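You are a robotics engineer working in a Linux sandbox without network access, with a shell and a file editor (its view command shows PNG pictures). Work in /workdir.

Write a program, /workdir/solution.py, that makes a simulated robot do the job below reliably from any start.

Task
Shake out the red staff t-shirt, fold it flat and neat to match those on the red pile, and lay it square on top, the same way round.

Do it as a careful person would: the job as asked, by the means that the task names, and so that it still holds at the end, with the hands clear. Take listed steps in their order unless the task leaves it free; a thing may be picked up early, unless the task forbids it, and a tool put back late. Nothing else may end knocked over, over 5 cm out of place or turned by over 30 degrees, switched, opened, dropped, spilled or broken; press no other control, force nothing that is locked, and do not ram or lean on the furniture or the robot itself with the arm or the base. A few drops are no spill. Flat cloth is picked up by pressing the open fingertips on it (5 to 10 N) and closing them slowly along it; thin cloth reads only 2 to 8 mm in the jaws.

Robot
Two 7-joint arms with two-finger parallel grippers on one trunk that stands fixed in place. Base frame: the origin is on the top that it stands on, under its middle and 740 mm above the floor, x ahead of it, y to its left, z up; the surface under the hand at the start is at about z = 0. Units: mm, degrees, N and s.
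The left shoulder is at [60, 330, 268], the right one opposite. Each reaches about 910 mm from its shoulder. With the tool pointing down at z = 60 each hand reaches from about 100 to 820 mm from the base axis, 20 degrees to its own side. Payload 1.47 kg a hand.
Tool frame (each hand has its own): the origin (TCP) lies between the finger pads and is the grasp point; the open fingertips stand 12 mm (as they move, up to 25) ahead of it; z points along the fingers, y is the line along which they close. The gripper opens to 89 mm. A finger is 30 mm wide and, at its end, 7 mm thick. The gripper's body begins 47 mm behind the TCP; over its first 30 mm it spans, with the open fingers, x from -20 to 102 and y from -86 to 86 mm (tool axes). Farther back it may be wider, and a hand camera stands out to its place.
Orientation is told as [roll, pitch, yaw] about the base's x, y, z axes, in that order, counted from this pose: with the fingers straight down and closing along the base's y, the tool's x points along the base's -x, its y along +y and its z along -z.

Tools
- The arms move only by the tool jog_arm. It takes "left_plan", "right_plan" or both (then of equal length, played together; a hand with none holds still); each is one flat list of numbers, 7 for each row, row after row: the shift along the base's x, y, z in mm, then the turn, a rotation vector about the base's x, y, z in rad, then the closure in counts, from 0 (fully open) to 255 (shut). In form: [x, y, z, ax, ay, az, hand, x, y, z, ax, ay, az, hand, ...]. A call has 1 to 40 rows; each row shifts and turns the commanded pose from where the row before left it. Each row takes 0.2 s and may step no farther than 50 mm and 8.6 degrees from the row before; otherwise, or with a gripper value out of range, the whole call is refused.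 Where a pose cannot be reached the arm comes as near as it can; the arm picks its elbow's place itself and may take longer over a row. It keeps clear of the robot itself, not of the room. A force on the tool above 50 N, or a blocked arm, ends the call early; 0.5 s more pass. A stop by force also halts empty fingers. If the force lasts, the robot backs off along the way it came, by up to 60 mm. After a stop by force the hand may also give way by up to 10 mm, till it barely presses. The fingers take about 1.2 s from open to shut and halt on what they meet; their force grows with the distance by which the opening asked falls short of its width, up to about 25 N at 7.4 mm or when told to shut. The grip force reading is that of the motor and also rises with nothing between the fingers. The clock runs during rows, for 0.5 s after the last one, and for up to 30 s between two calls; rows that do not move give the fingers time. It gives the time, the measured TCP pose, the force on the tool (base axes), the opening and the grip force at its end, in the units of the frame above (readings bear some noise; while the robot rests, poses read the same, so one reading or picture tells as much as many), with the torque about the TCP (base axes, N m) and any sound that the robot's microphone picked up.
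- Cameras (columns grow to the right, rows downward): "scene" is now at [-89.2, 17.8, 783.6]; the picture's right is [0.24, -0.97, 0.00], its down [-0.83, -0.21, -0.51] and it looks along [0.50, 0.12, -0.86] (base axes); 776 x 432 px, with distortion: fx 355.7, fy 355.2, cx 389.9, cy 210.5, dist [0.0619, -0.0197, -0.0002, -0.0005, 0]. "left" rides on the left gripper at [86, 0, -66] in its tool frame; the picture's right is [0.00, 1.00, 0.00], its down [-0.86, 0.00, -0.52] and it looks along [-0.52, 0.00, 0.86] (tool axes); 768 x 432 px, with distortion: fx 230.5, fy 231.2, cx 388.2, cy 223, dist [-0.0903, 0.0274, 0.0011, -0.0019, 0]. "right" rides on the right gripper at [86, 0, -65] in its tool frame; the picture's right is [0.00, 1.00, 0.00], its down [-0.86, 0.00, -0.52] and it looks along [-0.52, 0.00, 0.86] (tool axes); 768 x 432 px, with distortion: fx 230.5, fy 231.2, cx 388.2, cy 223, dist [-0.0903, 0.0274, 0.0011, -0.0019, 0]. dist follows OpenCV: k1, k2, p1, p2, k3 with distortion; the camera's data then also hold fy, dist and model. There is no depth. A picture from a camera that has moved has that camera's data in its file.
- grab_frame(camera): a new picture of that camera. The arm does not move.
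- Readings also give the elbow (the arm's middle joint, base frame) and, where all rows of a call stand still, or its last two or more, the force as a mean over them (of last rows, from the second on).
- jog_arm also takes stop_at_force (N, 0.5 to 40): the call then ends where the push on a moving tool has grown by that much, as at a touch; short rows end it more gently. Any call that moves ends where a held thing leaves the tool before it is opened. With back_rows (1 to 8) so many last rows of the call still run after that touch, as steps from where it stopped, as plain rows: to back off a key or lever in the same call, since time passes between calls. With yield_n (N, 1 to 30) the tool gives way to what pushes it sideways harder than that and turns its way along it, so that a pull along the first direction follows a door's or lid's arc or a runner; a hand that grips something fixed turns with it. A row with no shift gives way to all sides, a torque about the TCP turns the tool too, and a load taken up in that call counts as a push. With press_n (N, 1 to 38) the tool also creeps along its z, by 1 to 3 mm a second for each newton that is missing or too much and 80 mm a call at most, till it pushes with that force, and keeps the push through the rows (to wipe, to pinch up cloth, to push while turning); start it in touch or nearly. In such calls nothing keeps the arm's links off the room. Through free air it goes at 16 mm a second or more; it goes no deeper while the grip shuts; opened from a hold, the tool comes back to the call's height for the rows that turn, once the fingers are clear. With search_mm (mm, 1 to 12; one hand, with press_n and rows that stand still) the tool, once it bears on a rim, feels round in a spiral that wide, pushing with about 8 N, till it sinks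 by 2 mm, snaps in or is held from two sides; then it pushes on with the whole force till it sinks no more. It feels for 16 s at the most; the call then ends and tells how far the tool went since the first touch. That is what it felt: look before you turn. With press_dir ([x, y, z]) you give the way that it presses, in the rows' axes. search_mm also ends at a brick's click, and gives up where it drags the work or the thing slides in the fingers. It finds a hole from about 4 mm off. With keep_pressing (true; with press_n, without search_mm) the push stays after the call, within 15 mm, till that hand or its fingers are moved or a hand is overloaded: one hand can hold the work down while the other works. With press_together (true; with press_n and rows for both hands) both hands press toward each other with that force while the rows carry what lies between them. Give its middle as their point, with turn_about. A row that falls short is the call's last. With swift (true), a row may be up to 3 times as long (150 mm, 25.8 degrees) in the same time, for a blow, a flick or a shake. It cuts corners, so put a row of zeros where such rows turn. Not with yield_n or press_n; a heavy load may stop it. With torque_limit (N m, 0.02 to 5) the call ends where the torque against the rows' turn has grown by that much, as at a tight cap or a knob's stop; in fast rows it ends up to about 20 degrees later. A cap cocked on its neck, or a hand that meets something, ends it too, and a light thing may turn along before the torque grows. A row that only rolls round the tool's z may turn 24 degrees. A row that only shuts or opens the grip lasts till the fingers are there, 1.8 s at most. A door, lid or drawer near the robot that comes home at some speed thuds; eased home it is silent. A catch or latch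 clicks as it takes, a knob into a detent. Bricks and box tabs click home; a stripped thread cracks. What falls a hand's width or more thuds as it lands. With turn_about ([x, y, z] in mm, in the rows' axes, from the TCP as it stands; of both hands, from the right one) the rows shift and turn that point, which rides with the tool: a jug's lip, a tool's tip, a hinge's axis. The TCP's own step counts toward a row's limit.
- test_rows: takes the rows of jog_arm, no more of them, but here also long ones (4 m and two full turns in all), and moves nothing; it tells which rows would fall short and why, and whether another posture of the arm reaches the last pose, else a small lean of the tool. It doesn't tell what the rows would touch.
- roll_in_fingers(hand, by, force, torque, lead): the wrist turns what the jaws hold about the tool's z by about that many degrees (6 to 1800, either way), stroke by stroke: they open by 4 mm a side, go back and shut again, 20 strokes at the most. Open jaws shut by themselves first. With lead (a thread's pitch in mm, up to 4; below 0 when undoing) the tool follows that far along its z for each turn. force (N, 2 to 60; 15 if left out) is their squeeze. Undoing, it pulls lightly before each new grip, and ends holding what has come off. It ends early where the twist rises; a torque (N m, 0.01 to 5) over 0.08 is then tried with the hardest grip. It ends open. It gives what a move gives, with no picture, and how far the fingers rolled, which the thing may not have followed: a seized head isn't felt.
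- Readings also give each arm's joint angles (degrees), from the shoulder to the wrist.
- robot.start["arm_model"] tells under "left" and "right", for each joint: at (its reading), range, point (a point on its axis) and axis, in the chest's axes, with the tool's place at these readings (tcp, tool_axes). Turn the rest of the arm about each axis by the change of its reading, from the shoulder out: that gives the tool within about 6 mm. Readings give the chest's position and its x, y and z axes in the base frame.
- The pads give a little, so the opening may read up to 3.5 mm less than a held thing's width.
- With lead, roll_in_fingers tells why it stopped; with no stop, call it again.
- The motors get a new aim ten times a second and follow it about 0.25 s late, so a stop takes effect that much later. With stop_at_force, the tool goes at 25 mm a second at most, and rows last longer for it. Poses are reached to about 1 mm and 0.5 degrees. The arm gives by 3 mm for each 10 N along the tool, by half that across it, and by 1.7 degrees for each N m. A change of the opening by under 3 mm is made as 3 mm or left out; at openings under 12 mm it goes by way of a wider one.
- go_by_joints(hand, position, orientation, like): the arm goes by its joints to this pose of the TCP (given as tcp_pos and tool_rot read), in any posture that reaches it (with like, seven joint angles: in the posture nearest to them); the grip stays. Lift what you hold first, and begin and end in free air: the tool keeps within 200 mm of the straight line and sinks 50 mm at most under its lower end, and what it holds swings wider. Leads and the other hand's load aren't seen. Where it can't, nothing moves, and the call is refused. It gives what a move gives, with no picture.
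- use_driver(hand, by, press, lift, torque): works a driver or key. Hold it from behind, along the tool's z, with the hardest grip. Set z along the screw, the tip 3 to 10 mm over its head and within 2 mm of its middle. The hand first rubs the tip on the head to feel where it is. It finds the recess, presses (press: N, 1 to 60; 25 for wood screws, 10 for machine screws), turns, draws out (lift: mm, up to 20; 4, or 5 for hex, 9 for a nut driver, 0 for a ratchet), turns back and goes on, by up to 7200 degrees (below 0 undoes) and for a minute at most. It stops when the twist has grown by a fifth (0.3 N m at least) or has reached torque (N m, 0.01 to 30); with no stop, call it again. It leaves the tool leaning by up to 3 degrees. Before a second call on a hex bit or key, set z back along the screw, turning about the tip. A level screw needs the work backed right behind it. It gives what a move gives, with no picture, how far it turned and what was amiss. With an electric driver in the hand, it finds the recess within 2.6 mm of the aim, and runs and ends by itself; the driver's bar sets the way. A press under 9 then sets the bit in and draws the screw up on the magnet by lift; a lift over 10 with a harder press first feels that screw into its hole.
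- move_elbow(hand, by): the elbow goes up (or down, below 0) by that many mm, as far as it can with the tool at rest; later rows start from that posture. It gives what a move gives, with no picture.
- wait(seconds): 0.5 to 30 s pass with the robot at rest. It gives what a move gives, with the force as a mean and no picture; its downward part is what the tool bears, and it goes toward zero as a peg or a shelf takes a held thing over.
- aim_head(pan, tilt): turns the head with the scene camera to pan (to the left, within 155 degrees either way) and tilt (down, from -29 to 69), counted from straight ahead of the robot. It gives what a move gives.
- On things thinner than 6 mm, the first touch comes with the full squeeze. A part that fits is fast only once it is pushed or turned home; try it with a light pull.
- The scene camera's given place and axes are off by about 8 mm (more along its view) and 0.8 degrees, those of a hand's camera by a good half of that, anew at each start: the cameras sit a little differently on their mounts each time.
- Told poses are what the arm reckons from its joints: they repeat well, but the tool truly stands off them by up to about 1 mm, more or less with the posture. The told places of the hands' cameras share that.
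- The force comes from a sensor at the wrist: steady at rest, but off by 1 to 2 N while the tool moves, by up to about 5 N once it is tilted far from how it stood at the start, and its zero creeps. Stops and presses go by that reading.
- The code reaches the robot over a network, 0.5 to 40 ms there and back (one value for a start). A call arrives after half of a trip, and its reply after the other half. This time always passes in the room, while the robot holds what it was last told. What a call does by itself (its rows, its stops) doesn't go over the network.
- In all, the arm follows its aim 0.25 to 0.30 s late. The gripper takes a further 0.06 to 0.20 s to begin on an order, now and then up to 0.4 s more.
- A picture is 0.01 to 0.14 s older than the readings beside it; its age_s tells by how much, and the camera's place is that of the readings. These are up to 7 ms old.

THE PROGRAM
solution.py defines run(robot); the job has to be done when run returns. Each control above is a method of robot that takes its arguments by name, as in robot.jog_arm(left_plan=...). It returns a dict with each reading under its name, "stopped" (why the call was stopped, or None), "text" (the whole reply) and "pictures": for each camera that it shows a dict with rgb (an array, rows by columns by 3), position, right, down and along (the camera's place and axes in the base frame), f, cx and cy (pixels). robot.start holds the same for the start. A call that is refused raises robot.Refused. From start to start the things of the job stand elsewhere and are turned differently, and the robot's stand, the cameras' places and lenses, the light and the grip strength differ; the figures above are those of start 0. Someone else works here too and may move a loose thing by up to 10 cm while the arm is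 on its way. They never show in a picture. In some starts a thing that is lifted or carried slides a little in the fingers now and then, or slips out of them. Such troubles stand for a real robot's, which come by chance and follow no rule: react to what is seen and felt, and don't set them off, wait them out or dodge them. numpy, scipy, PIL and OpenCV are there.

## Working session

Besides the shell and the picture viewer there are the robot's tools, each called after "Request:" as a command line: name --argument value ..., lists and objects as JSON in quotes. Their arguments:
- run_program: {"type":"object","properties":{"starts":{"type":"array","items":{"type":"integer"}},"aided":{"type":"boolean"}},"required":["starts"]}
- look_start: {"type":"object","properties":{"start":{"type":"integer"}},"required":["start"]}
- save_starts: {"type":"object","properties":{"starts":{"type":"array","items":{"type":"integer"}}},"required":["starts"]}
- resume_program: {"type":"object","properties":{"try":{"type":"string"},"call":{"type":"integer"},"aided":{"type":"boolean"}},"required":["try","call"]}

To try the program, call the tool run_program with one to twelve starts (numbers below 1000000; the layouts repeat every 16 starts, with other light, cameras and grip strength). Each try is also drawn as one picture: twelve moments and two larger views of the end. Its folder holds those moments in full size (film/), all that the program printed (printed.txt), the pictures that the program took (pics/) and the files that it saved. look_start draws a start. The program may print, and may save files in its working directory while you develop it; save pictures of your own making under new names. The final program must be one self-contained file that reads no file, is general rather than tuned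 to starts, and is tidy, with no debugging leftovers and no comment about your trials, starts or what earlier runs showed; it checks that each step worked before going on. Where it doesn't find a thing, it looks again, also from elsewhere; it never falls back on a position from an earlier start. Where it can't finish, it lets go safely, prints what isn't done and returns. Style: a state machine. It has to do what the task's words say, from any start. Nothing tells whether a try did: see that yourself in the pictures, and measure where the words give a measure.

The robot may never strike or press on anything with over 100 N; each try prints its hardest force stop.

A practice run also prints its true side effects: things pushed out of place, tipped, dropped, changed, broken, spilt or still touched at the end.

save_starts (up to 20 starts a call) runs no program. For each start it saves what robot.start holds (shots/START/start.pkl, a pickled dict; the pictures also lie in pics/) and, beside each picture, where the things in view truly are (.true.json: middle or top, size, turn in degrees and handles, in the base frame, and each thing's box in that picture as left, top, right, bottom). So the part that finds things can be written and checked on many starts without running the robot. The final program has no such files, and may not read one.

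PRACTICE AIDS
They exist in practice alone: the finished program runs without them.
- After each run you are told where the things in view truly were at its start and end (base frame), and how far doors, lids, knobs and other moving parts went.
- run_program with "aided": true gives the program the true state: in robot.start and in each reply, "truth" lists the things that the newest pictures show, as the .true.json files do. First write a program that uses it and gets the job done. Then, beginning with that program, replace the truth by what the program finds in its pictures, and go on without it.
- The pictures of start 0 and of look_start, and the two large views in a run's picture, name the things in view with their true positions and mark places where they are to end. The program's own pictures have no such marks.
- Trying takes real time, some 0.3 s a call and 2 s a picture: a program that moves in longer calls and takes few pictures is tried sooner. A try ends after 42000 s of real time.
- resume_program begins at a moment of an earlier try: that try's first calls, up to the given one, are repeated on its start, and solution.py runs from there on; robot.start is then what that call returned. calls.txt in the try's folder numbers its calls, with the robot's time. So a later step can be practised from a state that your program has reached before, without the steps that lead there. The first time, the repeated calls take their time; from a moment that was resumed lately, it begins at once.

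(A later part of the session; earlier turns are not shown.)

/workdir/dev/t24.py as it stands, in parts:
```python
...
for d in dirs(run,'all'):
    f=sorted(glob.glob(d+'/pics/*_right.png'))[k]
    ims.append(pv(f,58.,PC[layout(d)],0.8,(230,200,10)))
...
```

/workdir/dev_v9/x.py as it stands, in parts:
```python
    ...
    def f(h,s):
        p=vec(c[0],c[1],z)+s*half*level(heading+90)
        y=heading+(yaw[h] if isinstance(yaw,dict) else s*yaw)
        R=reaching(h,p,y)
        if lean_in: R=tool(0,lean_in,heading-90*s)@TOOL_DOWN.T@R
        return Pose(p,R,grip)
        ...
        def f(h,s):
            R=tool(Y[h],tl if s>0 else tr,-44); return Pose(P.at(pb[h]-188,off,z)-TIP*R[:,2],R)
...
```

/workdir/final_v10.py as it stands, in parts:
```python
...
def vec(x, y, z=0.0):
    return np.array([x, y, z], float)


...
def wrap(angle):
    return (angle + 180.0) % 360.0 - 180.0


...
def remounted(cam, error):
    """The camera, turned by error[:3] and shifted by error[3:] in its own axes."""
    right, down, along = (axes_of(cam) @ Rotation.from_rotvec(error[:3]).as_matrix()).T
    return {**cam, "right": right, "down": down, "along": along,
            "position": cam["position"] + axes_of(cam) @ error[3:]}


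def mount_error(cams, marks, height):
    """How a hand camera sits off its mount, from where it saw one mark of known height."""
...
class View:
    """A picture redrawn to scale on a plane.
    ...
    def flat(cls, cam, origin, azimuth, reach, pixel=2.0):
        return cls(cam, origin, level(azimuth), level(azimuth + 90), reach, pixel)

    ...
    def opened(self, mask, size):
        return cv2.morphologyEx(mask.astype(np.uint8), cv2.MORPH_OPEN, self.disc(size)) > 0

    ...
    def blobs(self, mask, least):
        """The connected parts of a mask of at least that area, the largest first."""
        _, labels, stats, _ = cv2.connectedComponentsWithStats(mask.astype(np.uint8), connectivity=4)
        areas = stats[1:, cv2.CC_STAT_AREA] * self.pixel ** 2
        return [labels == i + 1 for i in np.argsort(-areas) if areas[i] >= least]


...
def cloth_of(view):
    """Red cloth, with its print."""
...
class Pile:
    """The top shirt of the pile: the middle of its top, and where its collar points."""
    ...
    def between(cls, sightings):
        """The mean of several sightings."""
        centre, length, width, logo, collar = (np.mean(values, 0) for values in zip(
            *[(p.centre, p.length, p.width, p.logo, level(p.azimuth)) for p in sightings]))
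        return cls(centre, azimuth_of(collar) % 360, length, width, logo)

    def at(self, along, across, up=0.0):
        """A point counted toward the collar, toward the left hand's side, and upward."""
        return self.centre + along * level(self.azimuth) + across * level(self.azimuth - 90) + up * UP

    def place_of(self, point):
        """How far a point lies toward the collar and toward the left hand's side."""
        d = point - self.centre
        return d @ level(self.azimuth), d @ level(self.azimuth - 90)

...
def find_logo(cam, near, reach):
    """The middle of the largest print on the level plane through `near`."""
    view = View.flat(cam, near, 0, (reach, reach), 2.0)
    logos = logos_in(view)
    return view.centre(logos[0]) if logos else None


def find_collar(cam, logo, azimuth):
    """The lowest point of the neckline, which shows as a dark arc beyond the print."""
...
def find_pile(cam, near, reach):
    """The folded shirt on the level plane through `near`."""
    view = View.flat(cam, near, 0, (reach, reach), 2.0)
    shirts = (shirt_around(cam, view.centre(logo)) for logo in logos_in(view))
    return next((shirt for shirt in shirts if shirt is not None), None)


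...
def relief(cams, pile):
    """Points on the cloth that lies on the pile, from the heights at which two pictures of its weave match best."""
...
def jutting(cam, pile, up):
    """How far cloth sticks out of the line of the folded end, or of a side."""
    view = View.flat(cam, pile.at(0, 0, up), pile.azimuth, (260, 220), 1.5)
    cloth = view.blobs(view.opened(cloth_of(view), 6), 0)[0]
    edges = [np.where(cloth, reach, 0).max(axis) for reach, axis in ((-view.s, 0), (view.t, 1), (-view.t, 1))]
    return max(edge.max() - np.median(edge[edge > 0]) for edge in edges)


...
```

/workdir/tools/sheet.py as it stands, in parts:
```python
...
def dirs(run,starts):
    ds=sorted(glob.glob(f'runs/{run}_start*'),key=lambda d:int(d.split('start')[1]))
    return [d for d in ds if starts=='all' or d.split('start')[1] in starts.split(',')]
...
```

View /workdir/runs/045_start329/film.png

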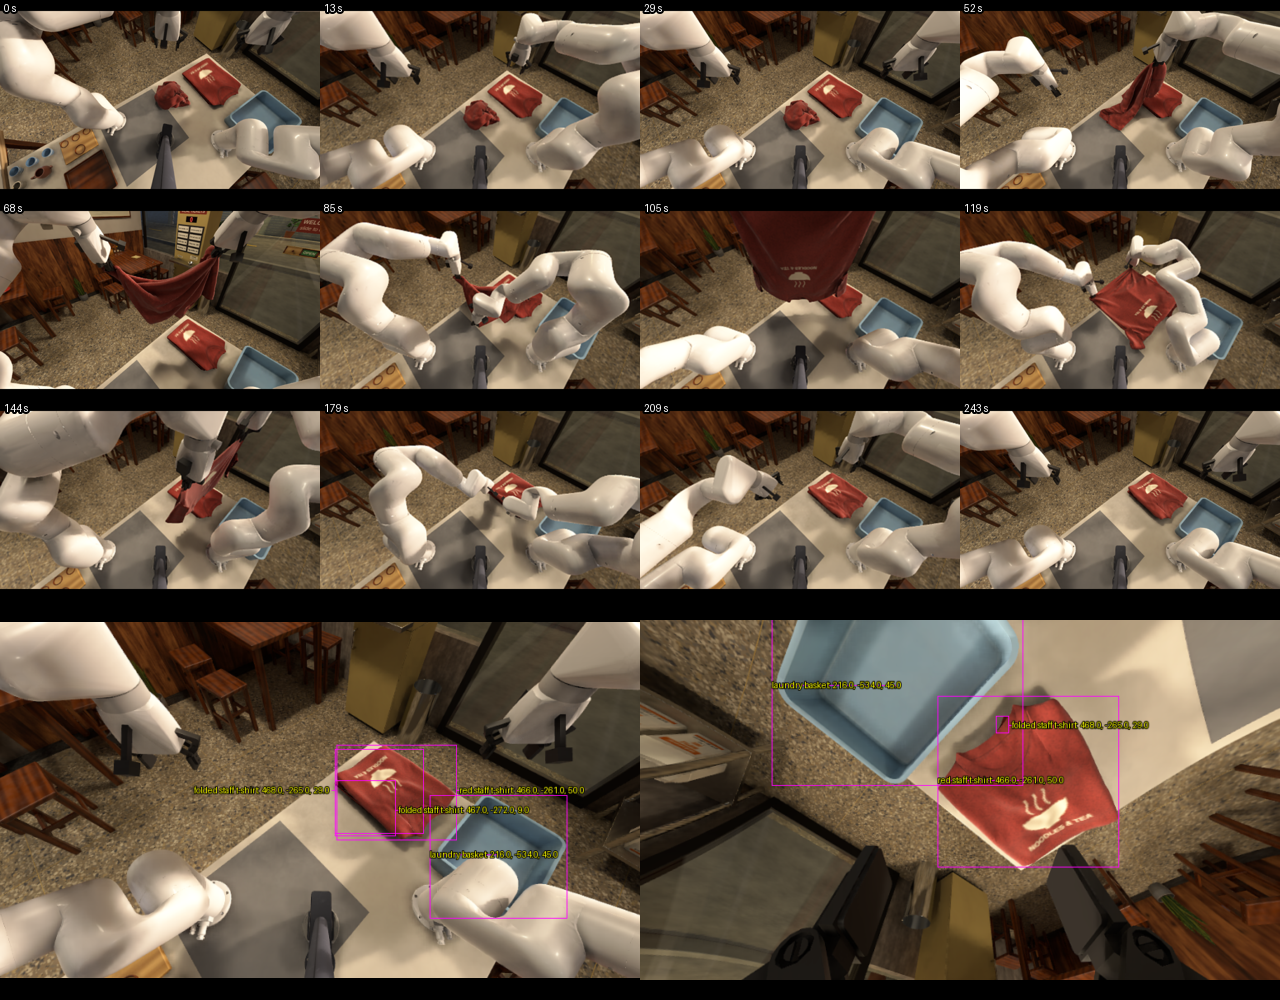

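View /workdir/runs/045_start326/film.png

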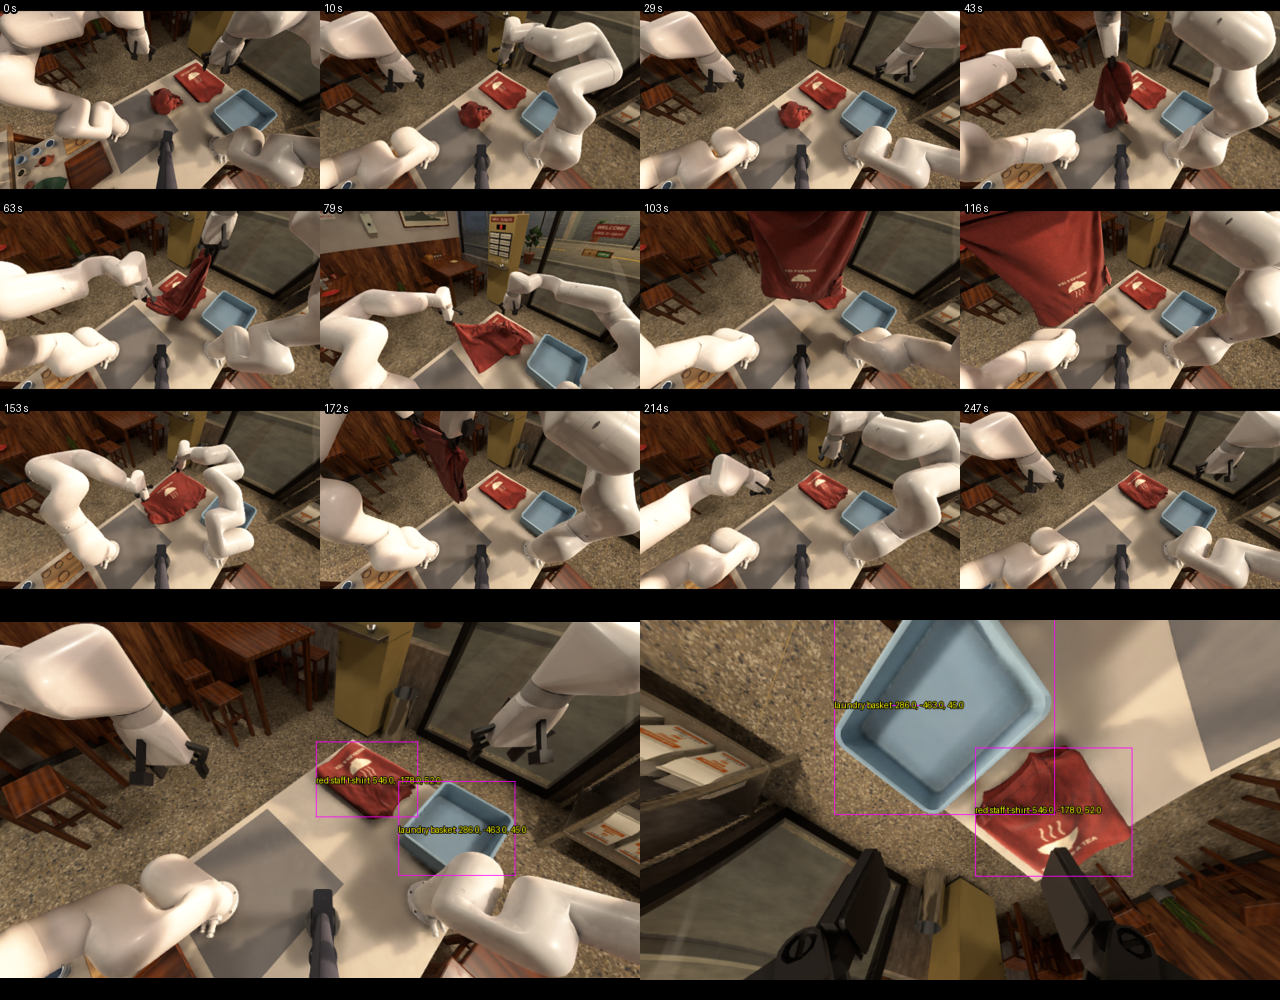

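```bash
cd /workdir && cat tools/sheet.py
```

```text
import sys,glob,re; sys.path[:0]=['/workdir/tools','/workdir/dev']
from pv import *
LAY={**{k:'A' for k in (0,4,5,6,7,8,11,14,15)},1:'B',12:'B',2:'C',3:'D',9:'D',13:'D',10:'E'}
# usage: sheet.py out cols z scale reach run starts|all picks   pick = state:cam:index
def pics(d):
    """state -> list of (camera, file)"""
    files=sorted(glob.glob(d+'/pics/*.png')); files=[f for f in files if not f.split('/')[-1].startswith('000')]
    out=[]; st=None; k=0
    for l in open(d+'/log.txt'):
        if l.startswith('=='): st=l.split()[1]
        if l.startswith('  pic'):
            out.append((st,l.split()[1],files[k],l)); k+=1
    return out
def pick(d,p):
    st,cam,i=p.split(':'); f=[x[2] for x in pics(d) if x[0]==st and x[1]==cam]
    try: return f[int(i)]
    except IndexError: return None
def dirs(run,starts):
    ds=sorted(glob.glob(f'runs/{run}_start*'),key=lambda d:int(d.split('start')[1]))
    return [d for d in ds if starts=='all' or d.split('start')[1] in starts.split(',')]
def layout(d): return LAY[int(d.split('start')[1])%16]
if __name__=='__main__':
    out,cols,z,sc,reach,run,starts=sys.argv[1:8]; ims=[]
    for d in dirs(run,starts):
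        for p in sys.argv[8:]:
            f=pick(d,p)
            if not f: continue
            if z=='raw':
                im=cv2.imread(f); r=list(map(int,reach.split(','))); im=cv2.resize(im[r[1]:r[3],r[0]:r[2]],None,fx=float(sc),fy=float(sc),interpolation=cv2.INTER_AREA)
                cv2.putText(im,d.split('start')[1]+'/'+f.split('/')[-1][:-4],(4,14),0,0.5,(0,255,255),1); ims.append(im)
            else: ims.append(pv(f,float(z),PC[layout(d)],float(sc),tuple(map(int,reach.split(',')))))
    sheet(ims,int(cols),out)
```

```bash
cd /workdir && cat tools/pv.py && cat > dev/t25.py <<'EOF'
"""numbers for the end state of a tidy run"""
import sys; sys.path[:0]=['/workdir','/workdir/tools','/workdir/dev']
import json,glob,numpy as np,cv2,importlib.util
from sheet import dirs,layout
spec=importlib.util.spec_from_file_location('S','/workdir/final_v10.py'); S=importlib.util.module_from_spec(spec); sys.modules['S']=S; spec.loader.exec_module(S)
def load(f):
    j=json.load(open(f[:-4]+'.json')); c={k:(np.array(v,float) if isinstance(v,list) else v) for k,v in j.items()}
    c['rgb']=cv2.imread(f)[...,::-1].copy()
    if 'f' not in c: c['f']=c['fx']
    return c
def edges(cam,pile,up):
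    v=S.View.flat(cam,pile.at(0,0,up),pile.azimuth,(260,220),1.5)
    c=v.blobs(v.opened(S.cloth_of(v),6),0)[0]
    out=[]
    for s in (-140,-70,0,70,120):
        r=np.argmin(np.abs(v.s[:,0]-s)); t=v.t[r][c[r]]; out.append((t.min(),t.max()))
    e=[]
    for t in (-100,-66,0,66,100):
        k=np.argmin(np.abs(v.t[0]-t)); s=v.s[:,k][c[:,k]]; e.append((s.min(),s.max()))
    return np.array(out),np.array(e)
if __name__=='__main__':
  for d in dirs(sys.argv[1],sys.argv[2] if len(sys.argv)>2 else 'all'):
    fs=sorted(glob.glob(d+'/pics/*_right.png'))[1:]
    sc=load(sorted(glob.glob(d+'/pics/*_scene.png'))[1])
    rough=S.find_pile(sc,S.vec(450,0,35),550)
    cams=[load(f) for f in fs[:4]]; near=S.vec(*rough.logo[:2],38)
    marks=[S.find_logo(c,near,150) for c in cams]; err=S.mount_error(cams,marks,38)
    cams=[S.remounted(c,err) for c in cams]
    pile=S.Pile.between([S.find_pile(c,near,150) for c in cams[:2]])
    end=[S.remounted(load(f),err) for f in fs[-2:]]
    st=S.Pile.between([S.find_pile(c,pile.logo+24*S.UP,150) for c in end])
    col=S.find_collar(end[0],st.logo,pile.azimuth)
    pts=S.relief(end,pile); h=pts[:,2]-38
    a,b=pile.place_of(st.centre)
    e0=[edges(c,pile,0) for c in cams[:2]]; e1=[edges(c,pile,14) for c in end]
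    far=(e1[1][0][:,0]-e0[1][0][:,0]); nr=(e1[0][0][:,1]-e0[0][0][:,1]); fo=(e1[1][1][:,0]-e0[1][1][:,0]); co=(e1[0][1][:,1]-e0[0][1][:,1])
    print(d[-3:],f"pile {pile.length:.0f}x{pile.width:.0f} stack {st.length:.0f}x{st.width:.0f} off {a:.0f},{b:.0f} turn {S.wrap(st.azimuth-pile.azimuth):.1f} collar {st.place_of(col)[1]:.0f} (pile {pile.place_of(col)[1]:.0f}) logo {pile.place_of(st.logo)[0]-pile.place_of(pile.logo)[0]:.0f},{pile.place_of(st.logo)[1]:.0f} jut {min(S.jutting(c,pile,18) for c in end):.0f} h {np.percentile(h,5):.0f}/{np.median(h):.0f}/{np.percentile(h,99):.0f}")
    print('     out: far',(-far).round().astype(int),'near',nr.round().astype(int),'fold',(-fo).round().astype(int),'collar',co.round().astype(int))
EOF
python dev/t25.py 045
```

```text
import sys,glob,cv2,numpy as np
sys.path[:0]=['/workdir/tools','/workdir/dev']
from geo import load
from x import *
# usage: pv.py out cols z layout|x,y,az scale reachS,reachT[,offT] files...   view in pile axes (collar down), pile outline drawn
def pv(g,z,pc,sc=1.5,reach=(250,230,0)):
    c=load(g); P=Pile(vec(pc[0],pc[1],z),pc[2] if len(pc)>2 else 226.,372,286,None); o=reach[2] if len(reach)>2 else 0
    v=View(c,P.at(0,o),level(P.azimuth),-level(P.azimuth-90),reach[:2],1/sc)
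    im=np.clip((v.rgb-4)*1.25,0,255).astype(np.uint8)[:,:,::-1].copy()
    px=lambda s,t:(int((reach[1]-t+o)*sc),int((reach[0]+s)*sc))
    ov=im.copy(); cv2.polylines(ov,[np.array([px(-186,143),px(-186,-143),px(153,-143),px(186,-70),px(186,70),px(153,143)])],True,(0,255,0),1)
    for s in range(-200,201,100):
        for t in range(-200,501,100): cv2.drawMarker(ov,px(s,t),(0,255,255),0,8)
    im=cv2.addWeighted(im,.4,ov,.6,0); p=g.split('/')
    cv2.putText(im,p[1].split('start')[-1]+'/'+p[-1][:-4],(4,14),0,0.5,(0,255,255),1); return im
def sheet(ims,cols,out):
    H,W=ims[0].shape[:2]; rows=(len(ims)+cols-1)//cols; M=np.zeros((rows*H,cols*W,3),np.uint8)
    for k,i in enumerate(ims): M[k//cols*H:k//cols*H+H,k%cols*W:k%cols*W+W]=i
    cv2.imwrite(out,M,[1,90]); print(M.shape)
if __name__=='__main__':
    out,cols,z,lay,sc,reach=sys.argv[1:7]
    pc=PC[lay] if lay in PC else list(map(float,lay.split(',')))
    sheet([pv(g,float(z),pc,float(sc),tuple(map(int,reach.split(',')))) for a in sys.argv[7:] for g in sorted(glob.glob(a))],int(cols),out)
320 pile 350x277 stack 350x287 off 2,6 turn -1.0 collar -8 (pile 1) logo 32,9 jut 6 h 22/28/36
     out: far [ 6 12 15 18 20] near [ 2 10  9  6  6] fold [0 2 2 0 0] collar [24 15 26  9 26]
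321 pile 346x274 stack 353x287 off 1,6 turn -0.1 collar -6 (pile -1) logo 11,1 jut 4 h 16/22/30
     out: far [10 14 15 18 14] near [ 8 15 12  8  6] fold [ 3 -2  0  4  8] collar [12 14  8 14 16]
322 pile 346x275 stack 353x276 off -4,6 turn -0.4 collar -7 (pile -1) logo 5,-11 jut 4 h 22/26/38
     out: far [10 12 10 12 10] near [0 8 6 2 0] fold [ 0  2  2  6 10] collar [ 2  4  0  9 15]
323 pile 346x274 stack 361x283 off 6,11 turn 0.6 collar -8 (pile 2) logo 25,-1 jut 6 h 18/24/32
     out: far [14 18 16 14 18] near [-12   2   4   0  -3] fold [-2 -2  2  4  8] collar [16 24 21 18 30]
324 pile 340x269 stack 353x277 off -8,0 turn -0.1 collar -5 (pile -5) logo 11,-3 jut 6 h 18/24/36
     out: far [8 9 6 4 8] near [16 16 14  9 10] fold [ 2  2  6 14 16] collar [ 2  4  3  9 14]
325 pile 345x273 stack 355x277 off -1,1 turn -0.4 collar -1 (pile 2) logo 18,-17 jut 4 h 20/28/36
     out: far [8 9 8 9 3] near [ 3 12 14  8  4] fold [-2  0  0  2  8] collar [ 3  4 10 12 24]
326 pile 351x278 stack 373x276 off 6,8 turn 0.0 collar -2 (pile 5) logo 13,-20 jut 4 h 22/30/38
     out: far [15 14 10  9 10] near [-6  3  3  0 -2] fold [0 0 2 6 9] collar [-3  0  0 -2 26]
327 pile 342x272 stack 348x278 off 3,3 turn -1.7 collar 7 (pile 13) logo 24,-4 jut 4 h 18/24/32
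     out: far [ 8 12 12 12  9] near [ 6 12 12  8  4] fold [0 2 2 0 0] collar [18 12 22 14 28]
328 pile 344x272 stack 349x272 off 4,4 turn -1.1 collar 0 (pile 6) logo 28,-7 jut 4 h 20/28/32
     out: far [ 3  9 10  9  4] near [0 8 8 2 2] fold [0 2 2 2 0] collar [22 10 22  9 26]
329 pile 351x279 stack 354x295 off 4,5 turn -5.3 collar 10 (pile 23) logo 18,0 jut 12 h 20/26/36
     out: far [ 4 15 20 24 22] near [18 21 15  4  2] fold [0 0 0 0 0] collar [24  2 18  9 33]
330 pile 345x273 stack 345x277 off -5,5 turn -1.0 collar 1 (pile 7) logo 8,-10 jut 4 h 20/26/34
     out: far [ 9 12 12 12 10] near [-6  3  3  3  3] fold [0 2 0 4 6] collar [ 3 -3  0  8 15]
331 pile 347x276 stack 345x275 off -0,11 turn -0.2 collar -10 (pile 2) logo 6,-7 jut 6 h 22/28/34
     out: far [12 15 15 15  9] near [-9 -2 -3 -4 -6] fold [-2 -2 -2  0 -2] collar [-3  3 -2  4 16]
```

```bash
cd /workdir; cat tools/pk.py; for r in 040 042 043; do echo run $r; python tools/pk.py $r 2>&1 | cut -c1-260; done
```

```text
"""true corners of finished packets in pile axes"""
import sys; sys.path[:0]=['/workdir/tools','/workdir/dev']
from sheet import *
for d in dirs(sys.argv[1],'all'):
    L=open(d+'/log.txt').read()
    if '== inspect' not in L: continue
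    m=re.search(r'pic right own (.*) neck (.*) top (.*) corners (\[\[.*?\]\])(.*)',L[L.rindex('== inspect'):])
    if not m: continue
    P=Pile(vec(*PC[layout(d)],39),226.,372,286,None); f=lambda p:'(%4d %4d %2d)'%(*P.place_of(np.array(p,float)),p[2])
    print(d.split('start')[1],'top',m.group(3),'neck',f(eval(m.group(2))),'C',*map(f,eval(m.group(4))),'own',*map(f,eval(m.group(1))),m.group(5))
run 040
220 top 79.0 neck ( 171    0 41) C (-176  136 46) ( 160  147 49) ( 167 -134 57) (-169 -130 63) own ( 103  -22 43) ( 104   64 49) (  77  -38 51) (  45   40 40)  open 0.29 centre [580.0, -221.0, 50.0]
224 top 70.0 neck ( 179   -6 41) C (-172  136 60) ( 157  146 38) ( 161 -146 51) (-178 -124 52) own ( 120  -56 41) ( 102   56 53) (  83  -31 49) (  38   38 40)  open 0.3 centre [542.0, -187.0, 50.0]
225 top 70.0 neck ( 170    3 41) C (-163  140 46) ( 139  143 42) ( 168 -136 57) (-170 -133 50) own ( 115  -14 41) ( 114   84 41) (  34  -33 49) (  66   18 40)  open 0.29 centre [582.0, -225.0, 50.0]
226 top 80.0 neck ( 160    6 41) C (-182  134 57) ( 133  138 58) ( 155 -133 54) (-176 -117 58) own (  94   14 52) ( 107  100 52) (  26  -34 48) (  80   24 40)  open 0.28 centre [549.0, -255.0, 51.0]
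227 top 72.0 neck ( 167   20 41) C (-182  138 52) ( 143  141 55) ( 163 -147 51) (-180 -120 70) own ( 104   -3 44) ( 126   97 41) (  20  -42 48) (  83   41 40)  open 0.29 centre [477.0, -254.0, 50.0]
228 top 71.0 neck ( 167   -8 41) C (-174  131 54) ( 145  136 54) ( 162 -135 60) (-192 -117 58) own (  91    5 41) ( 136   87 41) (  52  -39 49) (  53   22 40)  open 0.29 centre [549.0, -183.0, 51.0]
234 top 71.0 neck ( 171    7 41) C (-178  136 58) ( 153  146 57) ( 161 -152 44) (-174 -120 60) own ( 124  -42 42) ( 129   75 41) (  50  -37 51) (  71   30 40)  open 0.29 centre [509.0, -224.0, 50.0]
241 top 76.0 neck ( 175   26 41) C (-179  133 54) ( 148  151 44) ( 172 -139 48) (-171 -114 57) own ( 121   -9 42) ( 138   84 41) (  39  -50 49) (  84   44 40)  open 0.29 centre [577.0, -223.0, 50.0]
242 top 75.0 neck ( 170   11 45) C (-176  129 55) ( 150  149 60) ( 163 -144 35) (-186 -109 66) own (  97  -15 45) ( 106   91 45) (  60  -27 54) (  65   37 40)  open 0.3 centre [547.0, -258.0, 51.0]
245 top 71.0 neck ( 184    6 41) C (-174  134 59) ( 163  143 40) ( 170 -145 43) (-158 -126 60) own ( 128  -43 41) ( 107   68 52) (  59  -23 52) (  68   46 40)  open 0.29 centre [537.0, -192.0, 50.0]
246 top 72.0 neck ( 187   -8 40) C (-172  137 61) ( 167  147 42) ( 168 -144 44) (-169 -111 61) own ( 123  -43 49) ( 100   51 44) (  90  -26 47) (  49   46 40)  open 0.3 centre [539.0, -188.0, 50.0]
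249 top 72.0 neck ( 171   10 41) C (-179  138 50) ( 157  146 62) ( 158 -145 54) (-178 -109 66) own ( 128  -51 41) (  91   73 52) (  60  -39 45) (  56   41 40)  open 0.3 centre [471.0, -254.0, 50.0]
run 042
250 top 73.0 neck ( 175   -8 41) C (-172  137 61) ( 148  147 45) ( 165 -147 47) (-182 -108 65) own ( 107  -18 41) ( 104   74 45) (  62  -35 52) (  64   19 40)  open 0.29 centre [509.0, -222.0, 51.0]
252 top 75.0 neck ( 175   12 41) C (-179  139 57) ( 143  142 71) ( 166 -135 38) (-166 -129 57) own ( 108  -34 45) (  98   56 48) (  66  -22 48) (  54   56 40)  open 0.3 centre [579.0, -218.0, 50.0]
254 top 69.0 neck ( 180   16 41) C (-181  131 61) ( 162  147 48) ( 175 -136 51) (-166 -125 59) own ( 127  -47 45) ( 105   48 54) (  64  -23 45) (  76   51 40)  open 0.3 centre [538.0, -189.0, 50.0]
257 top 74.0 neck ( 158   15 41) C (-177  134 51) ( 137  152 63) ( 157 -142 54) (-185 -104 63) own ( 104   -5 49) ( 108   86 48) (  57  -27 51) (  66   42 40)  open 0.3 centre [581.0, -217.0, 51.0]
265 top 76.0 neck ( 178    5 41) C (-177  131 61) ( 167  143 45) ( 159 -148 47) (-175 -137 61) own ( 118  -64 42) (  96   36 47) (  79  -34 48) (  42   35 41)  open 0.3 centre [474.0, -260.0, 49.0]
266 top 70.0 neck ( 170  -16 41) C (-178  133 54) ( 153  139 51) ( 169 -134 52) (-186 -106 53) own ( 106  -11 51) ( 109   64 44) (  62  -36 55) (  47   24 40)  open 0.29 centre [509.0, -216.0, 50.0]
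268 top 72.0 neck ( 162  -14 41) C (-182  137 51) ( 150  138 43) ( 162 -130 52) (-186 -110 57) own (  92   -4 50) (  87   77 50) (  69  -29 53) (  43   34 40)  open 0.28 centre [581.0, -212.0, 51.0]
270 top 74.0 neck ( 175  -15 41) C (-165  137 61) ( 151  151 41) ( 159 -154 44) (-177 -117 54) own ( 110  -30 43) (  84   70 45) (  77  -27 48) (  48   48 40)  open 0.3 centre [545.0, -185.0, 50.0]
273 top 78.0 neck ( 177   -1 41) C (-178  129 59) ( 157  147 39) ( 165 -144 48) (-172 -129 64) own ( 121  -45 41) ( 102   63 53) (  76  -14 54) (  38   32 40)  open 0.3 centre [580.0, -223.0, 50.0]
274 top 74.0 neck ( 158   31 41) C ( 149  139 57) ( 153 -136 51) (-142 -162 47) (-177  135 61) own ( 127  -73 41) ( 117   72 46) (  26  -10 44) (  30   15 44)  open 0.3 centre [544.0, -255.0, 50.0]
284 top 74.0 neck ( 174    5 41) C (-172  134 55) ( 150  148 47) ( 172 -137 59) (-164 -138 57) own ( 118  -35 45) (  70  110 58) (  63  -17 53) (  60   45 40)  open 0.3 centre [577.0, -224.0, 50.0]
289 top 70.0 neck ( 180   13 41) C (-174  136 56) ( 155  149 58) ( 174 -141 45) (-176 -126 58) own ( 108   -4 45) ( 117  107 49) (  48  -24 48) (  72   38 40)  open 0.3 centre [577.0, -221.0, 50.0]
run 043
290 top 74.0 neck ( 171    3 41) C (-180  129 58) ( 150  151 49) ( 162 -149 41) (-175 -118 57) own ( 119  -55 46) ( 107   64 47) (  71  -24 53) (  65   30 40)  open 0.3 centre [544.0, -259.0, 50.0]
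291 top 77.0 neck ( 171   12 41) C ( 149  153 51) ( 159 -147 42) (-141 -144 55) (-167  139 52) own ( 135  -46 41) ( 120   55 44) (  57  -39 47) (  56   31 40)  open 0.29 centre [471.0, -262.0, 50.0]
292 top 77.0 neck ( 162   -9 41) C (-174  140 59) ( 147  139 49) ( 148 -150 53) (-181 -121 61) own (  73  -31 53) (  90   26 43) (  66  -25 52) (  30   34 40)  open 0.3 centre [558.0, -177.0, 51.0]
293 top 76.0 neck ( 174    7 41) C (-170  141 61) ( 155  138 64) ( 167 -134 53) (-160 -128 52) own ( 117  -34 44) ( 104   54 53) (  52  -30 49) (  55   60 40)  open 0.29 centre [543.0, -185.0, 50.0]
294 top 74.0 neck ( 174    2 41) C (-172  131 65) ( 158  137 62) ( 161 -152 47) (-171 -114 63) own ( 127  -49 42) ( 112   55 42) (  66  -25 47) (  69   42 40)  open 0.29 centre [541.0, -188.0, 50.0]
295 top 76.0 neck ( 164   -2 41) C (-181  131 56) ( 138  137 58) ( 142 -155 57) (-180 -119 55) own ( 115  -33 48) ( 113   75 48) (  49  -21 48) (  58   34 40)  open 0.29 centre [549.0, -185.0, 50.0]
296 top 75.0 neck ( 168    2 41) C (-177  138 45) ( 151  144 59) ( 161 -152 46) (-180 -114 59) own ( 115  -26 42) ( 124   74 41) (  41  -23 46) (  65   24 40)  open 0.29 centre [545.0, -187.0, 50.0]
297 top 83.0 neck ( 157    7 41) C (-185  134 55) ( 142  138 62) ( 146 -147 48) (-183 -105 72) own ( 110  -44 45) ( 106   55 41) (  44  -25 50) (  46   49 40)  open 0.28 centre [481.0, -246.0, 51.0]
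298 top 73.0 neck ( 167    5 41) C (-184  126 55) ( 133  140 55) ( 167 -142 52) (-154 -139 51) own ( 142  -27 41) (  95  100 54) (  47  -28 45) (  59   39 40)  open 0.29 centre [510.0, -224.0, 50.0]
299 top 86.0 neck ( 181  -40 41) C (-172  151 64) ( 177  113 60) ( 166 -147 45) (-194 -149 54) own ( -17  -10 45) (-112  -71 49) ( 126   99 69) (  -2   39 40)  open 0.33 centre [565.0, -167.0, 52.0]
305 top 74.0 neck ( 166    9 46) C (-169  139 50) ( 140  139 52) ( 173 -134 50) (-181 -112 55) own (  96   34 51) ( 132  124 43) (  22  -19 48) (  76   54 40)  open 0.29 centre [579.0, -215.0, 51.0]
```

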